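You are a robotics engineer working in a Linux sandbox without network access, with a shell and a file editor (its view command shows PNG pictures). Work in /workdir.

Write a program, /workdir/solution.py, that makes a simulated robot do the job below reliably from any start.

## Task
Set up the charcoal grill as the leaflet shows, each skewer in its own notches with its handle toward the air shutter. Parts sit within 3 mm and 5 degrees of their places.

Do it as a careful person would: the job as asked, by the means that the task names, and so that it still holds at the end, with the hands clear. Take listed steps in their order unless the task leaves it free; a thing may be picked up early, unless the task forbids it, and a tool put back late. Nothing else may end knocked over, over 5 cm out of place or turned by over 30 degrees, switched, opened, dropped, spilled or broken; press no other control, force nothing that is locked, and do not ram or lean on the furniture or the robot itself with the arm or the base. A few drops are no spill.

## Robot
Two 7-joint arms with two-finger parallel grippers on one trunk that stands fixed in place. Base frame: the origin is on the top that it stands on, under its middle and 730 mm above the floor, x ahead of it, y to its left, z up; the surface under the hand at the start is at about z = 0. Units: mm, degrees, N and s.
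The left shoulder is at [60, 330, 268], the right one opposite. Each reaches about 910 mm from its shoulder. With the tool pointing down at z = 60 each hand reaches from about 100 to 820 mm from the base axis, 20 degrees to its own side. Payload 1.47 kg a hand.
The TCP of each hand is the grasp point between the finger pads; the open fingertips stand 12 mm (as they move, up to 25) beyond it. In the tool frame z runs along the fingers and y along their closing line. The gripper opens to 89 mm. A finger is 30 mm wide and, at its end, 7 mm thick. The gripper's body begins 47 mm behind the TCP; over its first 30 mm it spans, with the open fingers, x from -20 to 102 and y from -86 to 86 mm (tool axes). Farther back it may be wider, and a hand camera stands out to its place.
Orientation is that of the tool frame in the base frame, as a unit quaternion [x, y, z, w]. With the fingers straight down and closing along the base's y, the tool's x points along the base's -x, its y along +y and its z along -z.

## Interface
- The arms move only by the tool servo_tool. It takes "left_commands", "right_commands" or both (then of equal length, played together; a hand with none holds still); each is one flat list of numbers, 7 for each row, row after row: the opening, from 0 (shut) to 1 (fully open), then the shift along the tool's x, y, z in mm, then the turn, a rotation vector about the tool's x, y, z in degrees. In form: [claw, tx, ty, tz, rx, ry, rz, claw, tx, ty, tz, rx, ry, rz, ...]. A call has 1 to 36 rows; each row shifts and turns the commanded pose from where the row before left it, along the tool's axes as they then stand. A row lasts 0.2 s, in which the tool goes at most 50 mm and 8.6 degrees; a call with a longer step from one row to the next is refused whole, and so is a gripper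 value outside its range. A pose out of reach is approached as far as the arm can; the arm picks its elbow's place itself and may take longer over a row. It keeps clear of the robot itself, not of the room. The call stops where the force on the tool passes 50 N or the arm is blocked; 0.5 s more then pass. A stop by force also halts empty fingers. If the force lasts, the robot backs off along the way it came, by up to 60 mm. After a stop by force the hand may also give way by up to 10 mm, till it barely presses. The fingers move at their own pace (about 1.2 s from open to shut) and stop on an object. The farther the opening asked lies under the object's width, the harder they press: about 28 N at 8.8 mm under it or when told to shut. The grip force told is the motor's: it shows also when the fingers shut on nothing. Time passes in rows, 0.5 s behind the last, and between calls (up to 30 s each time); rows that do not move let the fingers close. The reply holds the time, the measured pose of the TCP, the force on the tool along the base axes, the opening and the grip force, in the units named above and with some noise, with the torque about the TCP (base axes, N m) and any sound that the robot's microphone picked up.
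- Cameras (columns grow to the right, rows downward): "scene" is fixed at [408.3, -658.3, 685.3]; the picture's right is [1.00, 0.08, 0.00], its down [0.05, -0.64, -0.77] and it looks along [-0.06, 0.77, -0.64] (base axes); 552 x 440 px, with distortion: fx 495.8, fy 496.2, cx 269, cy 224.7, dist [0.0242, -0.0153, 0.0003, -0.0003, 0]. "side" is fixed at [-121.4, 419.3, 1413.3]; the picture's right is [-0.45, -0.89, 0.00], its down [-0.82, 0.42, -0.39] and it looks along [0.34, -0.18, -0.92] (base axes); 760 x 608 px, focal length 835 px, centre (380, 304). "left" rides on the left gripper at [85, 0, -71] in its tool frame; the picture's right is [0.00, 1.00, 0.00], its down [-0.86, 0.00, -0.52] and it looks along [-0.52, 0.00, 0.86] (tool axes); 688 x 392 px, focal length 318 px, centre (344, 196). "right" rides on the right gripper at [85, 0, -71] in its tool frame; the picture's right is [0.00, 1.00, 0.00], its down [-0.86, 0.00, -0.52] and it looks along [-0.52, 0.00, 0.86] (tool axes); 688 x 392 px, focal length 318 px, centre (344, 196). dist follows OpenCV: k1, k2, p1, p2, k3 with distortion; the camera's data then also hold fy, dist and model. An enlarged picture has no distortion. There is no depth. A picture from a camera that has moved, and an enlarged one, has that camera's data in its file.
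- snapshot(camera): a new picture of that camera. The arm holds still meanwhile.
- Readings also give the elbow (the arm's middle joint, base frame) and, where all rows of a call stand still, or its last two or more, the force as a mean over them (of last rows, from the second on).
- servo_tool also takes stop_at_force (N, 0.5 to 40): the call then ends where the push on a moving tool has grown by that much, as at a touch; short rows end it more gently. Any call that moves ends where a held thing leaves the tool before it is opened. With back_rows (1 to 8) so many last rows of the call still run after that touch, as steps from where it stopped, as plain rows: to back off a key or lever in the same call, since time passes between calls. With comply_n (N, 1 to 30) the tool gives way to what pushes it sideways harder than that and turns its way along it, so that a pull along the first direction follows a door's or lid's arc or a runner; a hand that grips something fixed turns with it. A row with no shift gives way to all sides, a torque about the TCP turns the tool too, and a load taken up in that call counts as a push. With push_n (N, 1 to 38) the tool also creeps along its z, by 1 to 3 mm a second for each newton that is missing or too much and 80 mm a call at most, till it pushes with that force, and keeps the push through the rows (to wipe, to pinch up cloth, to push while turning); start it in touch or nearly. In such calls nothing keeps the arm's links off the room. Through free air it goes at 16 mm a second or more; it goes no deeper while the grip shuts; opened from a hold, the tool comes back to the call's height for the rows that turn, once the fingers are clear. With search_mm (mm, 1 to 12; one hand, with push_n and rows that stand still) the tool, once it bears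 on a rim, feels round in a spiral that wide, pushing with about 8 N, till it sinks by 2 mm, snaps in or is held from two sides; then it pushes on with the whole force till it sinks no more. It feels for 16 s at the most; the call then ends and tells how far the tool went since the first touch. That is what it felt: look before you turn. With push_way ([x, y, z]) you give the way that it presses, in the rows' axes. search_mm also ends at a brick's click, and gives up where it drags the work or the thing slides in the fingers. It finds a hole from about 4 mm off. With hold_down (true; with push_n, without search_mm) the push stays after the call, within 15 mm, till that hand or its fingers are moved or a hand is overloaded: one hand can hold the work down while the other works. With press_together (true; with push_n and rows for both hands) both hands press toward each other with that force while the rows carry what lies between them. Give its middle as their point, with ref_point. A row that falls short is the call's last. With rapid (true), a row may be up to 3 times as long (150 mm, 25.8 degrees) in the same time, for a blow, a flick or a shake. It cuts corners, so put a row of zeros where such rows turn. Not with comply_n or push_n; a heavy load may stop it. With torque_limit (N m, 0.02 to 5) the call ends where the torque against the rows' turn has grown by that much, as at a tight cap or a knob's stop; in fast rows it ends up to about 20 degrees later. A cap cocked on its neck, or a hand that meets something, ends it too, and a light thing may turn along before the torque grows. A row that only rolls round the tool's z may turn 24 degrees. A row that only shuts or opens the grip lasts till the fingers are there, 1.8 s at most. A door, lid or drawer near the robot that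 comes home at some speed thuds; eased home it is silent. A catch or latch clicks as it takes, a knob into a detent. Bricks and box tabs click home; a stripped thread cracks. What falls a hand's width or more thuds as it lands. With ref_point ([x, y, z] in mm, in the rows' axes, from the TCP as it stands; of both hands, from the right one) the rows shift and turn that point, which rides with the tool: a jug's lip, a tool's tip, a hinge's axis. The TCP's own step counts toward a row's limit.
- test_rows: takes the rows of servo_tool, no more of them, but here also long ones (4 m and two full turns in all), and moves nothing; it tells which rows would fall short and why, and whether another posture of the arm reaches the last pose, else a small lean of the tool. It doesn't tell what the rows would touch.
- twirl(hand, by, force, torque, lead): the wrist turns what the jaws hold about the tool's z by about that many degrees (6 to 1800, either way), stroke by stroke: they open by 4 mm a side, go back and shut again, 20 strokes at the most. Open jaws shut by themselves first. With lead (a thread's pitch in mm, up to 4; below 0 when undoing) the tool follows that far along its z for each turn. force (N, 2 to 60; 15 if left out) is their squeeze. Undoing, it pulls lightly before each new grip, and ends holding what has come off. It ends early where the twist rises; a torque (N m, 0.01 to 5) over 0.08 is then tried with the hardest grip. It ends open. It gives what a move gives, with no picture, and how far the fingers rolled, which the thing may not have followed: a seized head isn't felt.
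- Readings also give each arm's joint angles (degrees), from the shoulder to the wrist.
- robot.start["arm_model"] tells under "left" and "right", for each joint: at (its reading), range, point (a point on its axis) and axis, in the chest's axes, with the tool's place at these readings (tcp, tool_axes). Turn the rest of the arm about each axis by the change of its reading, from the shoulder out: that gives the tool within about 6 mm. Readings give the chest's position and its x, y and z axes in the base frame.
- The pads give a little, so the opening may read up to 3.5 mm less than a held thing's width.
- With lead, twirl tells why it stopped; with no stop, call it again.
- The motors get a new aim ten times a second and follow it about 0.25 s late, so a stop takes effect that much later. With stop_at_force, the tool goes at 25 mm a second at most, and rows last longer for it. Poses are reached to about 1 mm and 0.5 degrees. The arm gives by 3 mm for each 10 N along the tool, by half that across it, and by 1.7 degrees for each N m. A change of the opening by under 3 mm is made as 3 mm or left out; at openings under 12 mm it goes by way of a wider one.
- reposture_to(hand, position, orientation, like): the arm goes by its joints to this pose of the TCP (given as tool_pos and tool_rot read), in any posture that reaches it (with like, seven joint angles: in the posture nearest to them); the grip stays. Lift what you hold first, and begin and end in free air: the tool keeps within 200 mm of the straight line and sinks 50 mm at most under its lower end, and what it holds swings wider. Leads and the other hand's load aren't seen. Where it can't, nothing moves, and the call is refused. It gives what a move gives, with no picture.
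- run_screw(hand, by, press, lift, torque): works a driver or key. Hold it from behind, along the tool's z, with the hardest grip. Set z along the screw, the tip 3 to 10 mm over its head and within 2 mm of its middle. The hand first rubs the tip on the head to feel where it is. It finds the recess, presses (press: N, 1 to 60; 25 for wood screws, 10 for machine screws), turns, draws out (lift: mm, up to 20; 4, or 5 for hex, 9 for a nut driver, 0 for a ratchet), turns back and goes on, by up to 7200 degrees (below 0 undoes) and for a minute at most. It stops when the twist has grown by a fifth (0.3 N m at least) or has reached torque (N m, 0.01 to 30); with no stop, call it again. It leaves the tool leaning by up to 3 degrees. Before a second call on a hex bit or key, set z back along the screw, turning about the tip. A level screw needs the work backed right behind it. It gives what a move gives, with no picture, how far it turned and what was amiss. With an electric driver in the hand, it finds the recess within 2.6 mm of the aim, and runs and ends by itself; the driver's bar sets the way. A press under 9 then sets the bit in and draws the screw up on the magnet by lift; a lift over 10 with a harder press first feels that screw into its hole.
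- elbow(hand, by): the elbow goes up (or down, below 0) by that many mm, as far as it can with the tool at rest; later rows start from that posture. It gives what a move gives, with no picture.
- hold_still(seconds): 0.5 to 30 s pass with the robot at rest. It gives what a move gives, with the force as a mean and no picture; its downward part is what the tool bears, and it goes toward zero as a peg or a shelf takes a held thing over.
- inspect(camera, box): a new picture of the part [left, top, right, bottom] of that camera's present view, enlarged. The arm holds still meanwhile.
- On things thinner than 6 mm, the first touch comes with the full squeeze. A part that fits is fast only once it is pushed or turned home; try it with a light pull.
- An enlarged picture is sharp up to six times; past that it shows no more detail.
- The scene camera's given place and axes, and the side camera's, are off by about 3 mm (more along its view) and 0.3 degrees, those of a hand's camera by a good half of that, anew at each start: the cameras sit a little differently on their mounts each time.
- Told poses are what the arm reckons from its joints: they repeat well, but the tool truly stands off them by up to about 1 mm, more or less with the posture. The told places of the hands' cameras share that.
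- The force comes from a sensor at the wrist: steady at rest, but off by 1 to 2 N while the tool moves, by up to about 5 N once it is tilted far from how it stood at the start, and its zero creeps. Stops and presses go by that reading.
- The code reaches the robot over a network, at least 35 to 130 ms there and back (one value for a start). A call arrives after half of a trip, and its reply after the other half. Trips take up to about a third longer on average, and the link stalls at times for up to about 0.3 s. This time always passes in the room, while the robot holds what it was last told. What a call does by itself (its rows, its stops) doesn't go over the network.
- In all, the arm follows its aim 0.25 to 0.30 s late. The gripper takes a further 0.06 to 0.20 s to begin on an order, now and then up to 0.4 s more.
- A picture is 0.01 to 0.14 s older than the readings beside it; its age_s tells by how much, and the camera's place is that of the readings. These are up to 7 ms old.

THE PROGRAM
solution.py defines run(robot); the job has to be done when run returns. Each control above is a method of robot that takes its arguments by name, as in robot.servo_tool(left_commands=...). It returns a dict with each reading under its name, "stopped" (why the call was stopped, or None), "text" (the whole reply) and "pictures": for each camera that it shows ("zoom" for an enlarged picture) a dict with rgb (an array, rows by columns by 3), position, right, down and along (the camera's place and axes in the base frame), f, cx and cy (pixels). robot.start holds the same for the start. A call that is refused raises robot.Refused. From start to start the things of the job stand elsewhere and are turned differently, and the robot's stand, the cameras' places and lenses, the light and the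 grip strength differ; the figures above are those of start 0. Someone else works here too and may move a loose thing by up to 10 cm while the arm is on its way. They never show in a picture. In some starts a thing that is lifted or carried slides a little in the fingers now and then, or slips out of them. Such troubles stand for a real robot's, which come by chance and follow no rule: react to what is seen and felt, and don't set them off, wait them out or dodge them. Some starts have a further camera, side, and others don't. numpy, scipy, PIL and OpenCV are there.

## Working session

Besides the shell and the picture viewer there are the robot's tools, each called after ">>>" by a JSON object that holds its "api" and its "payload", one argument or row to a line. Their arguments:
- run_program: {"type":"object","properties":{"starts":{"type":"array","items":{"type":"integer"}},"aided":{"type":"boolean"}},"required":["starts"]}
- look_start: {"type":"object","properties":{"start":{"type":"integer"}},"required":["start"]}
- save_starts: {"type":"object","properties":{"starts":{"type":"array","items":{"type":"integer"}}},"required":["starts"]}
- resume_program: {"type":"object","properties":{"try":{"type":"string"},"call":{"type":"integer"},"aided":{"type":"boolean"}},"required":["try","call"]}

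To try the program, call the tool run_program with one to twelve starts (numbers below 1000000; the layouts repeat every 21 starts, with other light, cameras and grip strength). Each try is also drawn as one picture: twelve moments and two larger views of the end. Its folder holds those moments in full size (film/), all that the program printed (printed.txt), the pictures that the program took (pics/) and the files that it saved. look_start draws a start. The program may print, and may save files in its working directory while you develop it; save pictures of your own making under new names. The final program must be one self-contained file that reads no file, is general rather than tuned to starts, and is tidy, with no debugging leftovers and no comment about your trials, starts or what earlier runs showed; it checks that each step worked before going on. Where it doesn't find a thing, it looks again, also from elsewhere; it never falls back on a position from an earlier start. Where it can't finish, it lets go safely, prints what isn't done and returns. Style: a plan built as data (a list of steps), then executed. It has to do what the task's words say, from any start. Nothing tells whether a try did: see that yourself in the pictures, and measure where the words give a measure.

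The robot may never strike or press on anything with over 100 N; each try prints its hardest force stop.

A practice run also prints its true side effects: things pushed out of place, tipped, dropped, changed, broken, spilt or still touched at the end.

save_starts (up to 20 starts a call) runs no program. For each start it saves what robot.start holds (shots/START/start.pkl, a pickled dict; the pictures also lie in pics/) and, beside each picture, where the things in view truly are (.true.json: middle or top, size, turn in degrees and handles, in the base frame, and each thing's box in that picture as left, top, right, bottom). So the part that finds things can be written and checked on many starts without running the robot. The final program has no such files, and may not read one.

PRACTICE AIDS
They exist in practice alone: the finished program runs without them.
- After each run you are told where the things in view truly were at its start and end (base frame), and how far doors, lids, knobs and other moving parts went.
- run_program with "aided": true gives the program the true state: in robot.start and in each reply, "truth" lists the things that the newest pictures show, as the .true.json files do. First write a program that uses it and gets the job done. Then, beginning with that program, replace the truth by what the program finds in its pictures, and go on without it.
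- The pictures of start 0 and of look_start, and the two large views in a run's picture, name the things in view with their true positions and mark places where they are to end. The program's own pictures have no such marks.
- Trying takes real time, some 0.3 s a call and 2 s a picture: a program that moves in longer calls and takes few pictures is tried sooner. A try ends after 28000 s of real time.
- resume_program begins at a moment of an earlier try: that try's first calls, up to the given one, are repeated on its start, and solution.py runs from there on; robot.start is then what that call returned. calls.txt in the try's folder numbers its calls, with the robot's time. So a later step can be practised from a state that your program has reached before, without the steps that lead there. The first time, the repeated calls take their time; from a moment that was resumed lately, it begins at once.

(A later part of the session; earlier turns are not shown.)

View /workdir/v/a.png

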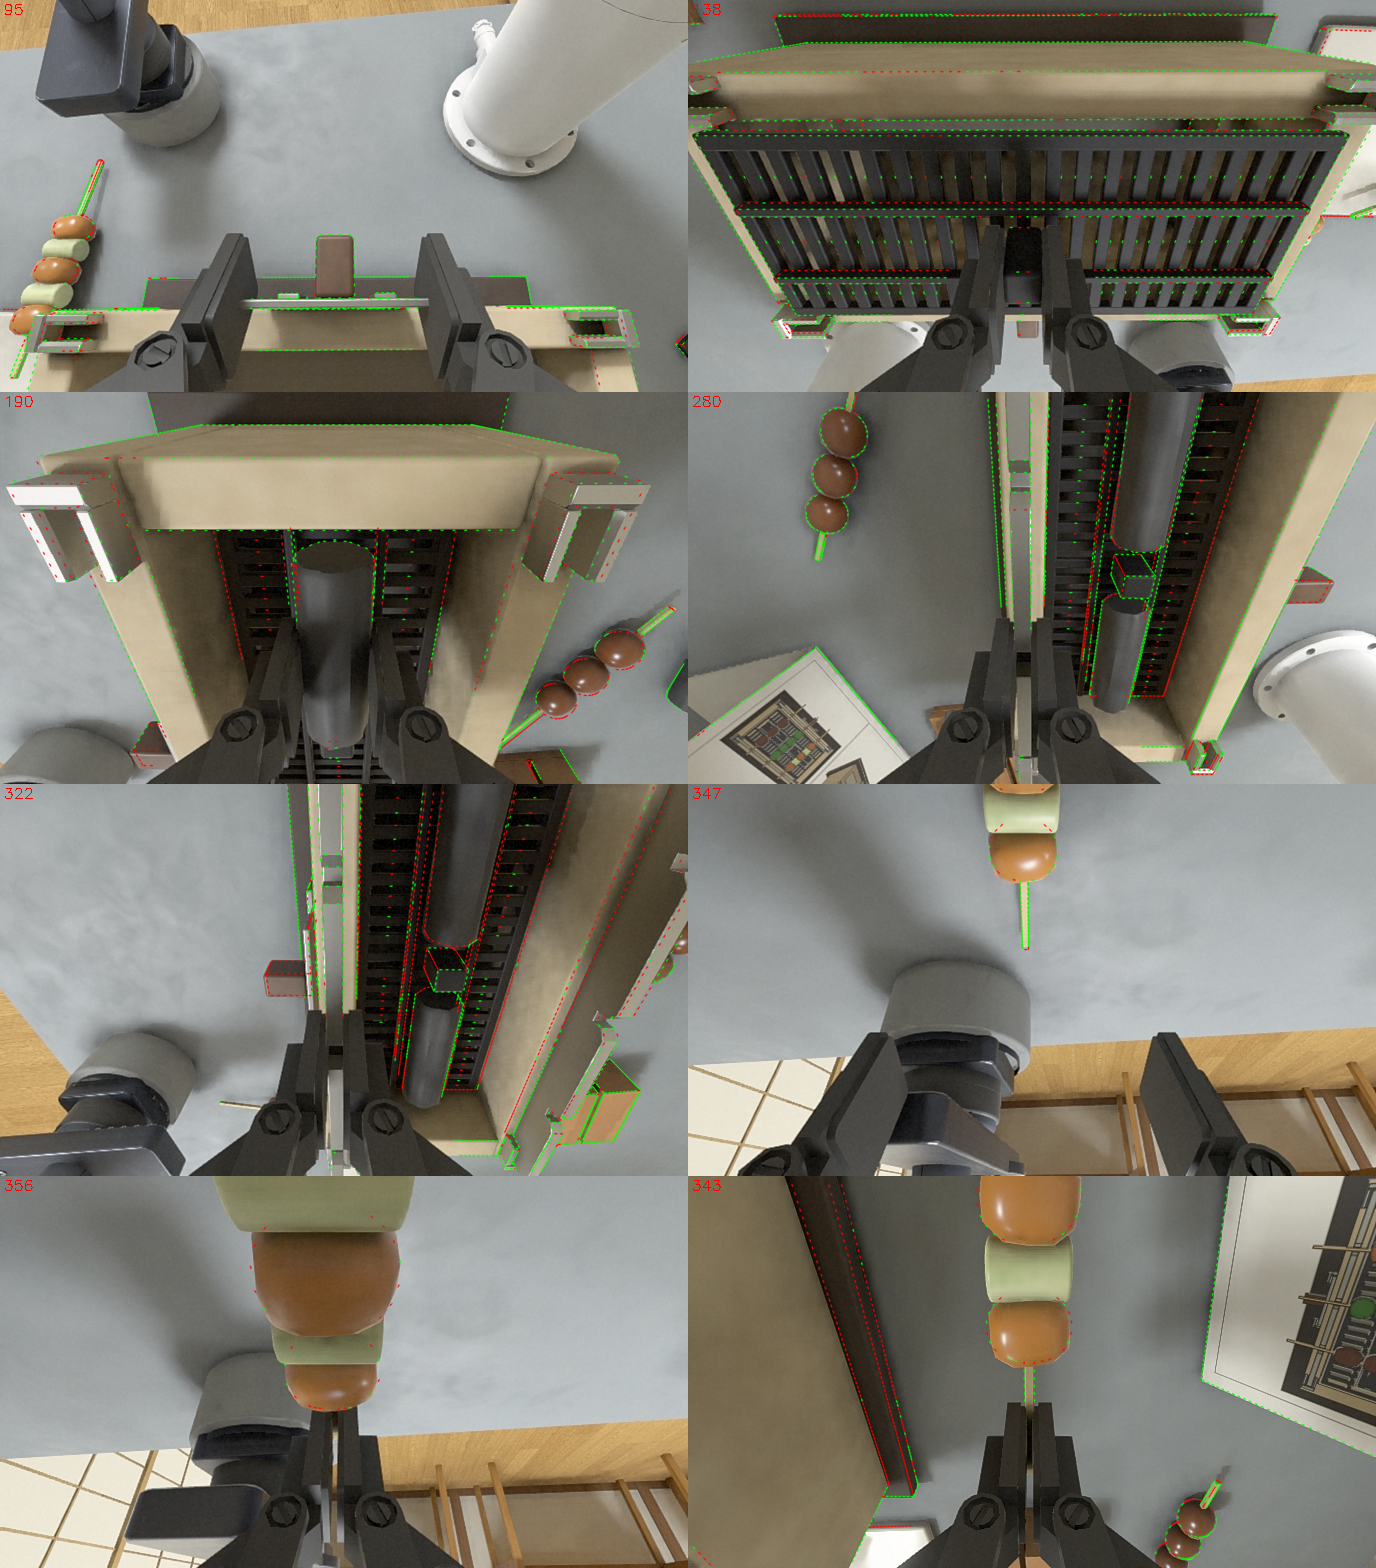

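```bash
cd /workdir; ls src dev runs; wc -l src/*; cat src/a_geometry* src/b_shapes* src/c_arm*
```

```text
dev:
base.py
build.py
g1.py
g_fing.py
g_grill.py
g_parts.py
geofit.py
grillpar.pkl
hooks.py
k0.py
known.pkl
lib.py
mk_known.py
mont.py
mounts.pkl
ov.py
py
rp.py
survey_tail.py
sv.py
t0.py
t1.py
t_find.py
t_plan.py
tr.py

runs:
003_start0
004_start0
005_start9
006_start9
007_start0
007_start9
008_start1
008_start10
008_start11
008_start2
008_start3
008_start4
008_start5
008_start6
008_start7
008_start8
009_start12
009_start13
009_start14
009_start15
009_start16
009_start17
009_start18
009_start19
009_start20
010_start0
010_start3

src:
a_geometry.py
b_shapes.py
c_arm.py
c_things.py
d_search.py
d_vision.py
f_body.py
g_scene.py
h_job.py
  120 src/a_geometry.py
  108 src/b_shapes.py
  119 src/c_arm.py
  148 src/c_things.py
  180 src/d_search.py
  177 src/d_vision.py
  175 src/f_body.py
  123 src/g_scene.py
  192 src/h_job.py
 1342 total
import copy
import itertools
import math
from dataclasses import dataclass
from functools import cached_property, lru_cache

import cv2
import numpy as np
from numpy.linalg import inv, norm
from scipy.spatial.transform import Rotation


# ---------------------------------------------------------------- geometry (mm, degrees; poses are 4 x 4)

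def unit(v):
    v = np.asarray(v, float)
    return v / np.maximum(norm(v, axis=-1, keepdims=True), 1e-9)


def pose(at=(0, 0, 0), x=0.0, y=0.0, z=0.0):
    """The pose at a point, turned about the fixed x, y and z axes in that order."""
    T = np.eye(4)
    T[:3, :3] = Rotation.from_euler('xyz', [x, y, z], degrees=True).as_matrix()
    T[:3, 3] = at
    return T


X, Y, Z = np.eye(3)
AS_IS, HALF_TURN = pose(), pose(z=180)


def frame(at, *axes):
    """The pose at a point whose axes are nearest to the three given ones."""
    u, _, vt = np.linalg.svd(np.column_stack(axes))
    T = np.eye(4)
    T[:3, :3], T[:3, 3] = u @ vt, at
    return T


def nudge(step):
    """The pose made of a shift and a rotation vector in degrees."""
    T = np.eye(4)
    T[:3, :3], T[:3, 3] = Rotation.from_rotvec(step[3:], degrees=True).as_matrix(), step[:3]
    return T


def offset(A, B):
    """The shift and rotation vector that lead from A to B, in A's axes."""
    D = inv(A) @ B
    return np.r_[D[:3, 3], Rotation.from_matrix(D[:3, :3]).as_rotvec(degrees=True)]


def raised(T, by):
    return pose((0, 0, by)) @ T


def apply(T, points):
    return np.asarray(points, float) @ np.swapaxes(T[..., :3, :3], -1, -2) + (T[:3, 3] if T.ndim == 2 else T[:, None, :3, 3])


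def heading(v):
    return math.degrees(math.atan2(v[1], v[0]))


def box(x, y, z, bevel=0.0):
    """A box from its three ranges; a single number is a range to both sides of zero."""
    ranges = np.array([(-r, r) if np.isscalar(r) else sorted(r) for r in (x, y, z)], float)
    return np.r_[ranges.mean(1), np.ptp(ranges, axis=1) / 2, bevel]


def mirrored(b, axes):
    """A box together with its mirror images along the named axes."""
    signs = itertools.product(*[(1, -1) if a in axes else (1,) for a in 'xyz'])
    return [np.r_[b[:3] * s, b[3:]] for s in signs]


def distance_to(boxes, points):
    """Signed distance from each point to the nearest of the boxes."""
    q = np.abs(points[..., None, :] - boxes[:, :3]) - boxes[:, 3:6]
    return (norm(np.maximum(q, 0), axis=-1) + np.minimum(q.max(-1), 0)).min(-1)


def hidden_by(boxes, points, eye, grow=0.0):
    """Which of the points the boxes hide from the eye."""
    ray = (eye - points)[:, None, :]
    ray = np.where(np.abs(ray) < 1e-6, 1e-6, ray)
    middle, half = (boxes[:, :3] - points[:, None, :]) / ray, (boxes[:, 3:6] + grow) / np.abs(ray)
    return (np.maximum((middle - half).max(-1), 0) < np.minimum((middle + half).min(-1), 1)).any(-1)


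def surface_points(boxes, spacing):
    points = []
    for b in boxes:
        grid = np.stack(np.meshgrid(*[np.linspace(-1, 1, int(2 * h / spacing) + 2) for h in b[3:6]]), -1).reshape(-1, 3)
        points.append(b[:3] + b[3:6] * grid[np.abs(grid).max(1) > 0.999])
    return np.vstack(points)


def clearance(obstacles, points, radii=0.0, enough=40.0):
    """For each row of points, how far they all stay from the obstacles, each a pose and its boxes."""
    radii = np.broadcast_to(radii, points.shape[:2])
    middles = points.mean(1)
    spans = (norm(points - middles[:, None], axis=-1) + radii).max(1)
    least = np.full(len(points), enough)
    for T, boxes in obstacles:
        low, high = (boxes[:, :3] - boxes[:, 3:6]).min(0), (boxes[:, :3] + boxes[:, 3:6]).max(0)
        bounds, back = np.r_[(low + high) / 2, (high - low) / 2][None], inv(T)
        rows = np.flatnonzero(distance_to(bounds, apply(back, middles)) - spans < least)
        if len(rows):
            local = apply(back, points[rows])
            gaps = distance_to(bounds, local) - radii[rows]
            near = gaps < least[rows, None]
            gaps[near] = distance_to(boxes, local[near]) - radii[rows][near]
            least[rows] = np.minimum(least[rows], gaps.min(1))
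    return least


def ball_gaps(points, radii, balls, sizes):
    """For each row of points, how far they all stay from the balls."""
    return ((norm(points[:, :, None] - balls, axis=-1) - sizes).min(2) - radii).min(1)


# ---------------------------------------------------------------- shapes

# Brightness, red over green and green over blue, as logarithms relative to the table: mean and spread.
COLOURS = {
    'table': ((0.0, 0.0, 0.0), (0.5, 0.04, 0.04)),
    'clay': ((0.2, 0.16, 0.25), (0.7, 0.06, 0.09)),
    'umber': ((-0.9, 0.17, 0.15), (0.6, 0.09, 0.12)),
    'wood': ((-0.1, 0.39, 0.43), (0.6, 0.08, 0.1)),
    'white': ((0.6, 0.06, 0.06), (0.3, 0.05, 0.06)),
    'steel': ((0.1, 0.07, 0.09), (0.8, 0.04, 0.05)),
    'polished': ((0.35, 0.04, 0.04), (0.7, 0.05, 0.08)),
    'iron': ((-1.4, 0.02, -0.01), (0.5, 0.1, 0.1)),
    'coal': ((-0.85, 0.04, -0.01), (0.35, 0.06, 0.06)),
    'rubber': ((-1.0, 0.06, 0.07), (0.5, 0.1, 0.1)),
    'bamboo': ((0.3, 0.15, 0.28), (0.5, 0.07, 0.12)),
    'chicken': ((-0.15, 0.52, 0.74), (0.5, 0.1, 0.14)),
    'leek': ((0.35, 0.0, 0.31), (0.5, 0.06, 0.1)),
    'pepper': ((-0.45, -0.52, 0.88), (0.6, 0.16, 0.3)),
    'meat': ((-0.65, 0.54, 0.42), (0.4, 0.1, 0.12)),
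}
PALETTE = np.array(list(COLOURS.values()), np.float32)
ROUND = 2.5     # an edge with a larger radius shows only as a silhouette


def likeness(colours, kind):
    """How well colours match the palette's entry, from 0 to 1."""
    return 1 / (1 + (((colours - PALETTE[kind, 0]) / PALETTE[kind, 1]) ** 2).sum(-1) / 4) ** 2


def edge(start, end, normals, radius=0.0, spacing=3.0):
    """Samples along an edge between two faces: centre of its rounding, direction, both normals, radius."""
    length = norm(end - start)
    count = max(1, int(length / spacing)) if length > 2 else 0
    inset = radius * (normals[0] + normals[1]) / (1 + normals[0] @ normals[1])
    rows = np.tile(np.r_[start - inset, unit(end - start), normals[0], normals[1], radius], (count, 1))
    rows[:, :3] += (np.arange(count)[:, None] + 0.5) / max(count, 1) * (end - start)
    return rows


def prism(corners, y, radius=0.0):
    """The edges of a polygon in the x-z plane (corners anticlockwise) drawn out over the range y."""
    corners = np.array([(x, 0, z) for x, z in corners], float)
    ends = np.array([(0, y[0], 0), (0, y[1], 0)], float)
    sides = unit(np.roll(corners, -1, 0) - corners)
    normals = np.cross((0, 1, 0), sides)
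    rows = []
    for i, corner in enumerate(corners):
        if normals[i - 1] @ sides[i] < 0:
            rows.append(edge(corner + ends[0], corner + ends[1], (normals[i - 1], normals[i]), radius))
        for end, way in zip(ends, (-1, 1)):
            rows.append(edge(corner + end, corners[(i + 1) % len(corners)] + end, (normals[i], np.array([0, way, 0])), radius))
    return np.vstack(rows)


def box_edges(b):
    """The edges of a box; a well-rounded one is given by its outline from above."""
    (x0, y0, z0), (x1, y1, z1) = b[:3] - b[3:6], b[:3] + b[3:6]
    if b[6] < ROUND:
        return prism([(x0, z0), (x1, z0), (x1, z1), (x0, z1)], (y0, y1), b[6])
    turns, up = np.radians(np.arange(7.5, 360, 15)), np.array([0, 0, 1])
    out = np.c_[np.cos(turns), np.sin(turns), 0 * turns]
    return np.c_[b[:3] + np.sign(out) * (b[3:6] - b[6]), np.cross(up, out), unit(0.2 * out + up), unit(0.2 * out - up),
                 np.full(len(out), b[6])]


class Shape:
    """A rigid thing made of pieces: a colour, its boxes and, where those are too coarse, its true edges."""

    def __init__(self, *pieces, bulk=()):
        kinds = [list(COLOURS).index(piece[0]) for piece in pieces]
        self.boxes = np.array([b for piece in pieces for b in piece[1]] + list(bulk))
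        self.cores = self.boxes - 0.43 * self.boxes[:, 6:] * [0, 0, 0, 1, 1, 1, 0]
        self.points = surface_points(self.cores, 12)
        owners = np.repeat(kinds, [len(piece[1]) for piece in pieces])
        inner = self.cores[:len(owners)] - [0, 0, 0, 1.2, 1.2, 1.2, 0]
        faces = surface_points(inner, 2 + np.ptp(self.points, axis=0).max() / 50)
        self.faces = np.random.default_rng(0).permutation(faces)[:300]
        self.face_colours = owners[np.argmin([distance_to(b[None], self.faces) for b in inner], 0)]
        edges = [np.vstack(given or [self.without_seams(box_edges(b)) for b in solid]) for _, solid, *given in pieces]
        self.edges, self.colours = np.vstack(edges), np.repeat(kinds, [len(e) for e in edges])
        low, size = self.edges[:, :3].min(0), np.ptp(self.edges[:, :3], axis=0) + 1e-6
        flat = ((self.edges[:, :3] - low) / size - 0.5)[:, np.argsort(size)[1:]]
        self.sectors = np.rint(np.arctan2(*flat.T) / np.pi * 4).astype(int) % 8

    def without_seams(self, edges):
        """Leaves out the edges that lie inside the thing or where two of its boxes join flush."""
        centres, _, n1, n2, radius = np.split(edges, [3, 6, 9, 12], 1)
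        a, b, c = (distance_to(self.boxes, centres + (radius + 0.6) * way) < 0 for way in (n1 - n2, n2 - n1, n1 + n2))
        return edges[(radius[:, 0] > ROUND) | ~((a ^ b) & ~c | a & b)]

    def facing(self, eye):
        """Which of the face samples the eye sees."""
        return ~hidden_by(self.cores, self.faces + 2.5 * unit(eye - self.faces), eye)

    def outline(self, eye):
        """Each edge sample as the eye sees it: its point, the way out of the body, and whether it shows."""
        centres, along, n1, n2, radius = np.split(self.edges, [3, 6, 9, 12], 1)
        sight = eye - centres
        f1, f2 = (sight * n1).sum(1) > 0, (sight * n2).sum(1) > 0
        side = unit(np.cross(along, sight))
        side *= np.sign((side * (n1 + n2)).sum(1, keepdims=True))
        out = np.where((f1 ^ f2)[:, None], side, unit(n1 + n2))
        points = centres + radius * out
        shows = (f1 ^ f2) | f1 & (radius[:, 0] < ROUND)
        shows[shows] = ~hidden_by(self.cores, points[shows] + 0.1 * out[shows], eye)
        return points, side, shows


# ---------------------------------------------------------------- the robot's body

DOWN = pose(y=180)
CAMERA = frame([85, 0, -71], [0, 1, 0], [-.856, 0, -.517], [-.517, 0, .856])
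FULL_OPENING = 88.8
FOLDED = ((-30, 130), (-50, 140), (-10, 110), (-40, 110))       # shoulder and elbow angles that hold the hand high
EFFORT = np.array([1, 1.5, 1, 1.5, 0.7, 0.7, 0.4])              # how much a degree of each joint counts
TABLE = (np.eye(4), np.array([box(2000, 2000, (-200, 0))]))
TRUNK = (np.eye(4), np.array([box((-120, 55), 55, (0, 125)), box((-300, 30), 30, (0, 1200))]))


def fingertip(opening):
    """How far the fingertips stand beyond the TCP; they swing on 55 mm links."""
    return math.sqrt(55 ** 2 - (opening / 2 - 8.9) ** 2) - 30


def finger_boxes(opening):
    half, tip = opening / 2, fingertip(opening)
    return np.array(mirrored(box(15.5, (half, half + 7), (tip - 41, tip)), 'y')
                    + mirrored(box(12, (half, half + 14), (tip - 41, tip - 11)), 'y')
                    + mirrored(box(14, (max(half - 8, 3), half + 24), (-47, tip - 41)), 'y'))


def finger_shape():
    """The edges of the open fingers, in tool axes."""
    rows = []
    for side in (Y, -Y):
        for start, end, normals in (((15.5, 51.8, 2), (15.5, 51.8, 8), (X, side)), ((15.5, 46.8, 9.45), (15.5, 49.9, 9.45), (X, Z)),
                                    ((-11, 44.4, 9.85), (11, 44.4, 9.85), (-side, Z)), ((7, 59.1, -19), (7, 59.1, -3), (X, side)),
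                                    ((-14.15, 44.4, -22), (-14.15, 44.4, 6), (-side, -X))):
            rows.append(edge(start * (X + side + Z), end * (X + side + Z), normals, spacing=0.8))
    return Shape(('rubber', [box(2, 2, 2)], *rows))


@lru_cache(None)
def hand_points(opening):
    """Points over the gripper, in tool axes, with the room that each one needs."""
    elbow = 52 + 0.4 * opening
    body = mirrored(box(7, (40, elbow), (-80, -36 - 0.28 * opening)), 'y') + [
        box(27, 53, (-100, -46)), box(38, 53, (-150, -100)), box((-58, -30), 24, (-123, -84))]
    camera = apply(CAMERA, surface_points([box(15, 15, (-29, 0))], 15))
    fingers, rest = surface_points(finger_boxes(opening), 11), np.vstack([surface_points(body, 24), camera])
    return np.vstack([fingers, rest]), np.r_[np.zeros(len(fingers)), np.full(len(rest), 5.0)]


class Arm:
    """Kinematics of one arm, for many postures at once."""

    def __init__(self, model, chest):
        self.reading = np.array(model['at'])
        self.low, self.high = np.array(model['range']).T
        self.points, self.axes = np.array(model['point']) + chest, unit(model['axis'])
        self.tool = frame(np.array(model['tcp']) + chest, *model['tool_axes'])
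        self.shoulder, self.sense = self.points[0], np.sign(self.axes[0, 2])
        self.column = (pose(self.shoulder * [1, 1, 0]), np.array([box(64, 48, (0, 330)), box(48, 64, (0, 330))]))

    def forward(self, joints):
        """The tool's poses, and a point and the direction of every joint's axis."""
        turns = np.radians(np.atleast_2d(joints) - self.reading)[..., None, None]
        T = np.tile(np.eye(4), (len(turns), 1, 1))
        points, axes = [], []
        for i, (point, axis) in enumerate(zip(self.points, self.axes)):
            K, R = np.cross(np.eye(3), axis), T[:, :3, :3].copy()
            points.append(R @ point + T[:, :3, 3])
            axes.append(R @ axis)
            T[:, :3, :3] = R @ (np.eye(3) + np.sin(turns[:, i]) * K + (1 - np.cos(turns[:, i])) * (K @ K))
            T[:, :3, 3] = points[-1] - T[:, :3, :3] @ point
        return T @ self.tool, np.stack(points, 1), np.stack(axes, 1)

    def solve(self, goals, near=None):
        """Joint angles for the goals, with the elbow up, and the strain of each posture (inf: out of reach)."""
        goals = np.reshape(goals, (-1, 4, 4))
        if near is None:
            wrist = goals[:, :3, 3] - 247 * goals[:, :3, 2] - self.shoulder
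            q = np.tile([0., -20, 0, 120, 0, 80, 0], (len(goals), 1))
            q[:, 0] = self.sense * np.degrees(np.arctan2(wrist[:, 1], wrist[:, 0]))
            D = np.swapaxes(self.forward(q)[0][:, :3, :3], 1, 2) @ goals[:, :3, :3]
            q[:, 6] = self.sense * np.degrees(np.arctan2(D[:, 1, 0] - D[:, 0, 1], D[:, 0, 0] + D[:, 1, 1]))
        else:
            q = np.array(np.broadcast_to(near, (len(goals), 7)))
        for i in range(30):
            T, points, axes = self.forward(q)
            turn = Rotation.from_matrix(goals[:, :3, :3] @ np.swapaxes(T[:, :3, :3], 1, 2)).as_rotvec()
            error = np.hstack([goals[:, :3, 3] - T[:, :3, 3], 250 * turn])[..., None]
            Jt = np.radians(np.concatenate([np.cross(axes, T[:, None, :3, 3] - points), 250 * axes], 2))
            J = np.swapaxes(Jt, 1, 2)
            inverse = Jt @ inv(J @ Jt + 0.03 * np.eye(6))
            wish = (-q * [0, 0, 0.6, 0, 0, 0, 0] + 2 * (np.clip(q, self.low + 8, self.high - 8) - q) * [1, 1, 1, 1, 1, 1, 0])
            wish = wish[..., None] * (i < 25)
            step = (inverse @ (error - J @ wish) + wish)[..., 0]
            q += step / np.maximum(1, np.abs(step).max(1, keepdims=True) / 25)
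            q[:, :6] = np.clip(q[:, :6], self.low[:6], self.high[:6])
        if near is None:
            q[:, 6] = (q[:, 6] + 180) % 360 - 180
        spare = np.minimum(q - self.low, self.high - q)
        strain = ((np.maximum([30, 20, 30, 12, 30, 30, 35] - spare, 0) / [20, 12, 20, 8, 20, 20, 20]) ** 2).sum(1)
        strain += (np.maximum(50 - q[:, 3], 0) / 15) ** 2 + (np.maximum(25 - q[:, 5], 0) / 20) ** 2
        strain += (q[:, 2] / 60) ** 2 + (q[:, 4] / 90) ** 2
        reached = (norm(error[..., 0], axis=1) < 0.5) & (spare.min(1) > 1.5) & (spare[:, 6] > 10) & (q[:, 3] > 30)
        return q, np.where(reached, strain, np.inf)

    def link_spheres(self, joints):
        """The tool's poses, and balls that cover the arm from the upper arm to the gripper."""
        T, points, axes = self.forward(joints)
        shoulder, elbow, wrist = points[:, 1], points[:, 3], points[:, 5]
        forearm = axes[:, 4] * np.sign(((wrist - elbow) * axes[:, 4]).sum(1, keepdims=True))
        balls = [((shoulder + elbow) / 2, 100), (elbow, 110)]
        balls += [(wrist - back * forearm, radius) for back, radius in ((0, 75), (70, 80), (140, 85), (210, 75), (280, 80))]
        balls += [(T[:, :3, 3] - back * T[:, :3, 2], 52) for back in (170, 215, 260)]
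        return T, np.stack([b[0] for b in balls], 1), np.array([b[1] for b in balls], float)


def view(eye, target, toward):
    """The tool's pose that looks from eye at target, with the fingers on the side of the heading toward."""
    along = unit(np.subtract(target, eye))
    right = unit(np.cross(pose(z=toward)[:3, 0], along))
    return frame(eye, right, np.cross(along, right), along) @ inv(CAMERA)
```

```bash
cd /workdir; cat src/c_things* src/d_vision*
```

```text
# ---------------------------------------------------------------- the things of the job

def front_panel(x0, x1, z0, z1):
    """The edges of a label or an opening on the grill's front wall."""
    corners = np.array([(x0, -67.8, z0), (x1, -67.8, z0), (x1, -67.8, z1), (x0, -67.8, z1)])
    return np.vstack([edge(corners[i - 1], corners[i], (-Y, out)) for i, out in enumerate((-X, -Z, X, Z))])


def grill_shape():
    walls = mirrored(box(135, (49.4, 67.5), (14, 112.2), 1.5), 'y') + mirrored(box((116.8, 135), 52, (14, 112.2), 1.5), 'x')
    ledges = mirrored(box((102.7, 119), 52, (35, 66), 1.5), 'x')
    brackets = [b for x, y in (((108, 126), (51, 55.1)), ((108, 126), (62, 66.1)), ((126, 131.5), (51, 66.1)))
                for b in mirrored(box(x, y, (112.2, 122.6), 1), 'xy')]
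    guides = mirrored(box((23.8, 37.1), (-76.2, -72.5), (14, 62), 1), 'x') + mirrored(box((32.8, 37.1), (-72.5, -67.5), (14, 62), 1), 'x')
    return Shape(('clay', walls + ledges + [box(119, 52, (14, 35))]), ('umber', [box(150, (-90, 82), (3, 14), 1.5)]),
                 ('steel', brackets + guides), ('iron', [], front_panel(-21, 21, 37.8, 59.2)),
                 ('white', [], front_panel(58, 118, 41.3, 92.3), front_panel(-118, -58, 41.3, 92.3)))


def grate_shape():
    slits = [edge(np.array([x + 2.6 * side, y0, 6]), np.array([x + 2.6 * side, y1, 6]), (Z, -side * X), spacing=15)
             for x in np.linspace(-106.8, 106.8, 20) for side in (1, -1) for y0, y1 in ((-40, -22), (-10, 10), (22, 40))
             if abs(x) > 10]
    return Shape(('iron', [box(114.8, 47.4, (0, 6), 0.8), box(7, 8, (6, 32), 1)] + mirrored(box(109, (16, 20), (6, 11), 0.8), 'y')),
                 ('iron', [], *slits))


def rail_shape():
    notch = ((6.4, 24), (2.6, 20), (2.6, 16), (-2.6, 16), (-2.6, 20), (-6.4, 24))
    corners = [(-125, 0), (125, 0), (125, 24), *((at + x, z) for at in (65, 0, -65) for x, z in notch), (-125, 24)]
    teeth = mirrored(box((5, 60), 3, (16, 24), 0.4), 'x') + mirrored(box((70, 125), 3, (16, 24), 0.4), 'x')
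    return Shape(('steel', teeth + [box(125, 3, (0, 16), 0.4)], prism(corners, (-3, 3), 0.4)))


def charcoal_shape():
    turns = np.radians(np.arange(22.5, 360, 45))
    return Shape(('coal', [box(13, 42, 13, 9)], prism(14.07 * np.c_[np.cos(turns), np.sin(turns)], (-42.2, 42.2), 3)),
                 bulk=[box(8, 40.5, 8)])


def skewer_shape(food, middles, radius, half_length, *between):
    pieces = [box(radius, (y - half_length, y + half_length), radius, min(radius, half_length) - 0.3) for y in middles]
    return Shape((food, pieces), ('bamboo', [box(1.7, (-100, 72), 1.7, 0.6)]), *between, bulk=[box(6, 40, 6)])


def leaflet_shape():
    """The leaflet's board; only its lower part is looked for."""
    foot, rise = 210 * X, 180 * Y
    edges = edge(-foot, foot, (Z, -Y)), edge(foot, foot + rise, (Z, X)), edge(-foot, rise - foot, (Z, -X))
    return Shape(('white', [box(210, (0, 180), (-3, 0))], *edges), bulk=[box(209.5, (30, 300), (-58, -0.5))])


def slotted_shape(length, height, floor, lands):
    width = lands[-1][1]
    return Shape(('wood', [box(length, y, (floor, height), 0.8) for y in lands] + [box(length, width, (0, floor), 0.8)]),
                 bulk=[box(length - 1, width - 1, (-30, 1))])


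@dataclass(eq=False)
class Grasp:
    tool: np.ndarray                # the tool's pose in the thing's frame
    width: float                    # of the thing between the fingers
    cost: float

    @property
    def opening(self):
        return self.width + 11


def grasps(tips, closings, width, cost=0.0, rolls=(0,)):
    """Grasps from above with the fingertips at a point, tilted about the closing line without reaching deeper."""
    return [Grasp(frame(tips + 14 * math.sin(math.radians(abs(tilt))) * Z, np.cross(Z, closing), closing, -Z)
                  @ pose(x=roll, y=tilt) @ pose(-fingertip(width) * Z), width, cost + (tilt / 25) ** 2)
            for closing in closings for roll in rolls for tilt in (0, 15, -15, 30, -30)]


@dataclass(eq=False)
class Kind:
    shape: Shape
    rests: tuple = (AS_IS,)         # how it may lie on a flat surface
    twins: tuple = (AS_IS,)         # poses in which it looks and works the same
    wobble: tuple = (0.1, 0.1)      # likely tilt about x and y of that surface, degrees
    levels: tuple = ()              # heights at which other things may lie on it
    grasps: tuple = ()

    @property
    def tall(self):
        return np.ptp(self.shape.points, axis=0).min() > 45

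    @property
    def radius(self):
        return norm(self.shape.points, axis=1).max()


@dataclass(eq=False)
class Thing:
    name: str
    kind: Kind
    pose: np.ndarray                # where it was last seen
    seated: bool = False            # it is in its place in the grill

    @property
    def middle(self):
        return apply(self.pose, self.kind.shape.faces.mean(0))


def solids(things):
    """The things as obstacles and screens."""
    return [(thing.pose, thing.kind.shape.cores) for thing in things]


def skewer_kind(*food):
    """A skewer is held by its bare stick only: best by the handle, with the camera over the food."""
    holds = grasps((0, -82, -6), [X], 3.4) + grasps((0, -92, -6), [X], 3.4, 2)
    for y in (-85, -66, 64):
        holds += grasps((0, y, -6), [X, -X], 3.4, ASIDE) + grasps((0, y, -4), [X, -X], 3.4, ASIDE + 2, (25, -25))
    return Kind(skewer_shape(*food), tuple(pose((0, 0, 13), x=tilt) for tilt in (0, 10, -10)), wobble=(3, 0.01), grasps=holds)


def shutter_kind():
    """The shutter is held by its side edges: best from behind and so high up that its foot can enter the guides."""
    rest = pose((0, 44, 1.4), x=72.8)
    holds = [Grasp(frame(corner, -Y, -X, -Z) @ pose(y=lean) @ pose((15.5, 0, -fingertip(64))), 64, ((lean - 50) / 12) ** 2)
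             for lean, corner in ((42, (0, -3, 68)), (50, (0, -5.5, 66)), (58, (0, -9, 65)))]
    for y, z, cost, rolls in ((-36, 10, 0, [0]), (-15, 5, 0, [0]), (5, 3.5, 0, [0]), (22, 3, 2, [0]), (-25, 11, 3, [10, -10])):
        holds += [Grasp(inv(rest) @ g.tool, 64, g.cost) for g in grasps((0, y, z), [X, -X], 64, ASIDE + cost, rolls)]
    return Kind(Shape(('polished', [box(32, 1.5, (0, 92), 0.4)]), ('meat', [box(7, (-24.5, -1.5), (74, 88), 1.5)])),
                (rest,), wobble=(1, 1), grasps=holds)


ASIDE = 20      # the cost of a grasp that serves only to lay a thing out in the open
BOTH_WAYS = (AS_IS, HALF_TURN)
GRILL = Kind(grill_shape())
LEAFLET = Kind(leaflet_shape(), (pose((0, 0, 5), x=60),))
HOLDER = Kind(slotted_shape(125, 17, 8, ((-45, -27.6), (-20.4, 20.4), (27.6, 45))), twins=BOTH_WAYS, levels=(8.5,))
STAND = Kind(slotted_shape(40, 40, 10, ((-35, -2.3), (2.3, 35))), twins=BOTH_WAYS)
PLATE = Kind(Shape(('white', [box(105, 70, (0, 9), 2)]), bulk=[box(102, 67, (-30, 1))]), twins=BOTH_WAYS, levels=(8.5,))
SHUTTER = shutter_kind()
GRATE = Kind(grate_shape(), twins=BOTH_WAYS, wobble=(0.5, 0.3),
             grasps=grasps((0, 0, 13), [X, -X], 14) + grasps((0, 0, 15), [Y, -Y], 16, cost=0.5))
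CHARCOAL = Kind(charcoal_shape(), (pose((0, 0, 13)),), BOTH_WAYS, (1, 0.01), grasps=grasps((0, 0, -5), [X, -X], 26))
RAIL = Kind(rail_shape(), twins=BOTH_WAYS, wobble=(0.5, 0.2),
            grasps=[g for x in (0, 30, -30) for g in grasps((x, 0, 12), [Y, -Y], 6, cost=abs(x) / 20)])
CHICKEN = skewer_kind('chicken', (-35.2, 0, 35.2), 13.1, 10.6, ('leek', mirrored(box(9, (10.5, 24.5), 9, 6.5), 'y'), np.zeros((0, 13))))
PEPPER = skewer_kind('pepper', (-33.8, -11.3, 11.3, 33.8), 13, 11.5)
MEATBALL = skewer_kind('meat', (-30.2, 0, 30.2), 12.5, 14.2)


# ---------------------------------------------------------------- pictures

class Picture:
    """A hand camera's picture, with the tool's pose and what of the gripper is in the way."""

    def __init__(self, shot, tool, opening, mount):
        rgb = shot['rgb'].astype(np.float32)
        self.tool, self.mount = tool, mount
        self.fingers = finger_boxes(opening) + [0, 0, 0, 2, 2, 2, 0]
        self.f, self.centre = shot['f'], np.array([shot['cx'], shot['cy']]) - 0.5
        self.size = np.array(rgb.shape[1::-1])
        tone = cv2.GaussianBlur(np.sqrt(255 * rgb), (0, 0), 0.7)
        self.tone = 2 * tone - tone.mean(-1, keepdims=True)
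        logs = np.log(cv2.GaussianBlur(rgb, (0, 0), 0.7) + 4)
        self.colour = np.dstack([logs.mean(-1), logs[..., 0] - logs[..., 1], logs[..., 1] - logs[..., 2]])

    def balance(self, table):
        """Makes the colours relative to the table's, whose brightness follows the camera's exposure."""
        self.colour -= table
        some = self.colour[::4, ::4].reshape(-1, 3)
        some = some[(np.abs(some) < [0.6, 0.035, 0.035]).all(1), 0]
        self.colour[..., 0] -= np.percentile(np.r_[some, np.zeros(500)], 60)

    @property
    def pose(self):
        return self.tool @ self.mount

    def pixels(self, points):
        """Where points of the base frame fall in the picture, and how far ahead of the camera they are."""
        local = apply(inv(self.pose), points)
        depth = np.maximum(local[..., 2], 1)
        return local[..., :2] / depth[..., None] * self.f + self.centre, depth

    def on_level(self, pixels, z):
        """The x and y at which the sight lines through the pixels reach a height."""
        rays = np.c_[(pixels - self.centre) / self.f, np.ones(len(pixels))] @ self.pose[:3, :3].T
        return self.pose[:2, 3] + rays[:, :2] * (z - self.pose[2, 3]) / np.minimum(rays[:, 2:], -0.01)

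    @cached_property
    def edge_pixels(self):
        """The pixels on edges, with the edges' directions and strengths."""
        dx, dy = (cv2.Sobel(self.tone, -1, *order) / 4 for order in ((1, 0), (0, 1)))
        xx, yy, xy = ((a * b).sum(-1) for a, b in ((dx, dx), (dy, dy), (dx, dy)))
        slope, turn = np.sqrt(xx + yy), np.arctan2(2 * xy, xx - yy) / 2
        pixels, normals = np.dstack(np.meshgrid(*map(np.arange, self.size))), np.dstack([np.cos(turn), np.sin(turn)])
        crest = (slope > 8) & (slope >= sample(slope, pixels + normals)) & (slope > sample(slope, pixels - normals))
        return pixels[crest], normals[crest][:, ::-1] * [1, -1], (slope[crest] - 5) / (slope[crest] + 15)

    def sees(self, points, screens=()):
        """Which of the points are in the picture, hidden neither by the fingers nor by the screens (poses and boxes)."""
        pixels, depth = self.pixels(points)
        seen = (depth > 25) & (pixels > 3).all(1) & (pixels < self.size - 4).all(1)
        for T, boxes in [(self.tool, self.fingers), *screens]:
            back = inv(T)
            seen[seen] = ~hidden_by(boxes, apply(back, points[seen]), apply(back, self.pose[:3, 3]))
        return seen


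def sample(image, pixels):
    pixels = pixels.astype(np.float32)
    return cv2.remap(image, pixels[..., 0], pixels[..., 1], cv2.INTER_LINEAR, borderMode=cv2.BORDER_REPLICATE)


class Traces:
    """What a picture shows across each visible edge sample of a shape, up to reach mm to either side."""

    def __init__(self, picture, shape, T, screens, reach, most=2000, across=None):
        eye = picture.pose[:3, 3]
        points, sides, shows = shape.outline(apply(inv(T), eye))
        points, sides, along = apply(T, points), sides @ T[:3, :3].T, shape.edges[:, 3:6] @ T[:3, :3].T
        shows &= np.abs((unit(points - eye) * along).sum(1)) < 0.97
        if across is not None:
            shows &= np.abs(along @ across) < 0.8
        shows[shows] = picture.sees(points[shows], screens)
        self.index = np.flatnonzero(shows)[::1 + shows.sum() // most]
        self.points, self.sides = points[self.index], sides[self.index]
        if len(self.index) == 0:
            return
        pixels = picture.pixels(self.points)[0]
        tangents = unit(picture.pixels(self.points + 0.1 * along[self.index])[0] - pixels)
        normals = tangents[:, ::-1] * [1, -1]
        gain = ((picture.pixels(self.points + 0.1 * self.sides)[0] - pixels) * normals).sum(1) * 10
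        normals *= np.sign(gain)[:, None]
        self.pixels, self.normals, self.step = pixels, normals, 0.5 / np.abs(gain)      # mm per half pixel
        self.half = int(reach / np.median(self.step)) + 4
        steps = np.arange(-self.half - 3, self.half + 4) / 2
        lines = pixels[:, None] + steps[:, None] * normals[:, None]
        tone = sum(sample(picture.tone, lines + shift * tangents[:, None]) for shift in (-1.5, 0, 1.5)) / 3
        slope = norm(tone[:, 4:] - tone[:, :-4], axis=-1)
        before, here, after = slope[:, :-2], slope[:, 1:-1], slope[:, 2:]
        inside = likeness(sample(picture.colour, lines[:, :-6]), shape.colours[self.index, None])
        strength = np.maximum(here - 3, 0) / (here + 10) * (0.3 + 0.7 * inside)
        self.peaks = np.where((here >= before) & (here > after), strength, 0)
        fine = (before - after) / (2 * np.minimum(before - 2 * here + after, -1e-6))
        self.offsets = (np.arange(-self.half, self.half + 1) + np.clip(fine, -0.5, 0.5)) * self.step[:, None]

    def rates(self, about):
        """How far each sample moves outward, in mm, for each mm and degree that the shape moves in the frame about."""
        sides = self.sides @ about[:3, :3]
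        return np.c_[sides, np.radians(np.cross(apply(inv(about), self.points), sides))]

    def support(self, shifts, tolerance):
        """For each column of shifts (mm), the sum of the edge strengths found that near to the samples."""
        ramp = np.arange(self.peaks.shape[1]) * (self.step / (tolerance + 3 * self.step))[:, None]
        field = np.maximum(np.maximum.accumulate(self.peaks + ramp, 1) - ramp,
                           np.maximum.accumulate((self.peaks - ramp)[:, ::-1], 1)[:, ::-1] + ramp)
        columns = np.clip(shifts / self.step[:, None] + (self.half + 0.5), 0, 2 * self.half).astype(int)
        return np.take_along_axis(field, columns, 1).sum(0)

    def nearest(self, tolerance):
        """For each sample, how far out the best edge near it lies, how strong that is, and its weight in a fit."""
        width = (tolerance + 2 * self.step)[:, None]
        votes = self.peaks / (1 + (self.offsets / width) ** 2) ** 2
        rows, best = np.arange(len(votes)), votes.argmax(1)
        return self.offsets[rows, best], votes[rows, best], votes[rows, best] / (1 + (4 * self.step) ** 2)


def fit(shape, T, pictures, spread, screens=(), about=None):
    """Moves a shape from T onto its edges in the pictures. spread holds the likely error in the frame about.

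    Returns the pose, the strength of its edges all round (0 to 1) and how many edge samples were in view."""
    about = pose(T[:3, 3]) if about is None else about
    spread, moved, random = np.array(spread, float), np.zeros(6), np.random.default_rng(0)
    size = np.median(norm(apply(inv(about) @ T, shape.edges[:, :3]), axis=1))
    doubt = max(spread[:3].max(), np.radians(spread[3:]).max() * size)

    def placed():
        return about @ nudge(moved) @ inv(about) @ T

    def traces(reach, most):
        found = [Traces(p, shape, placed(), screens, reach, most) for p in pictures]
        return [t for t in found if len(t.index)]

    for scale in (1.0, 0.3) if doubt > 2.5 else (1.0,):
        found = traces(3 * doubt * scale, 60 + 400 // len(pictures))
        count, best = sum(len(t.index) for t in found), np.zeros(6)
        for share in (scale, scale / 2, scale / 4) if count else ():
            tries = best + np.vstack([np.zeros(6), random.normal(size=(700, 6)) * spread * share])
            score = sum(t.support(t.rates(about) @ tries.T, doubt * share) for t in found) / count
            best = tries[np.argmax(score - 0.003 * (((moved + tries) / spread) ** 2).sum(1))]
        moved += best
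    for tolerance in (1.0, 0.6, 0.4, 0.4):
        found = traces(2.0, 2000)
        if not found:
            return T, 0.0, 0
        rates = np.vstack([t.rates(about) for t in found])
        errors, votes, weights = np.hstack([t.nearest(tolerance) for t in found])
        normal = rates.T @ (weights[:, None] * rates) + np.diag(spread ** -2)
        moved += np.linalg.solve(normal, rates.T @ (weights * errors) - moved / spread ** 2)
    sectors = shape.sectors[np.concatenate([t.index for t in found])]
    counts = np.bincount(sectors)
    strengths = np.bincount(sectors, votes) / np.maximum(counts, 1)
    return placed(), math.exp(np.average(np.log(strengths + 0.02), weights=counts / (counts + 8))), len(votes)


def slid(shape, T, pictures, screens, reach):
    """Slides a shape lengthwise, by up to reach mm, to where the edges across it fit best."""
    way = T[:3, np.ptp(shape.points, axis=0).argmax()]
    shifts = np.arange(-reach, reach + 0.1, 0.5)
    found = [Traces(p, shape, T, screens, reach, across=way) for p in pictures]
    score = sum(t.support(np.outer(t.sides @ way, shifts), 0.7) for t in found if len(t.index)) + 1e-3
    return pose(way * shifts[np.argmax(score * (1 - 0.1 * np.abs(shifts) / reach))]) @ T


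def colour_match(shape, T, pictures, screens):
    """How well the shape's faces have their colours in the pictures (0 to 1), and the most of them that one shows."""
    points, scores, most = apply(T, shape.faces), [[0]], 0
    for picture in pictures:
        facing = shape.facing(apply(inv(T), picture.pose[:3, 3]))
        seen = np.flatnonzero(facing)[picture.sees(points[facing], screens)]
        if len(seen):
            colours = sample(picture.colour, picture.pixels(points[seen])[0][None])[0]
            scores.append(likeness(colours, shape.face_colours[seen]))
            most = max(most, len(seen) / facing.sum())
    return np.concatenate(scores).mean(), most
```

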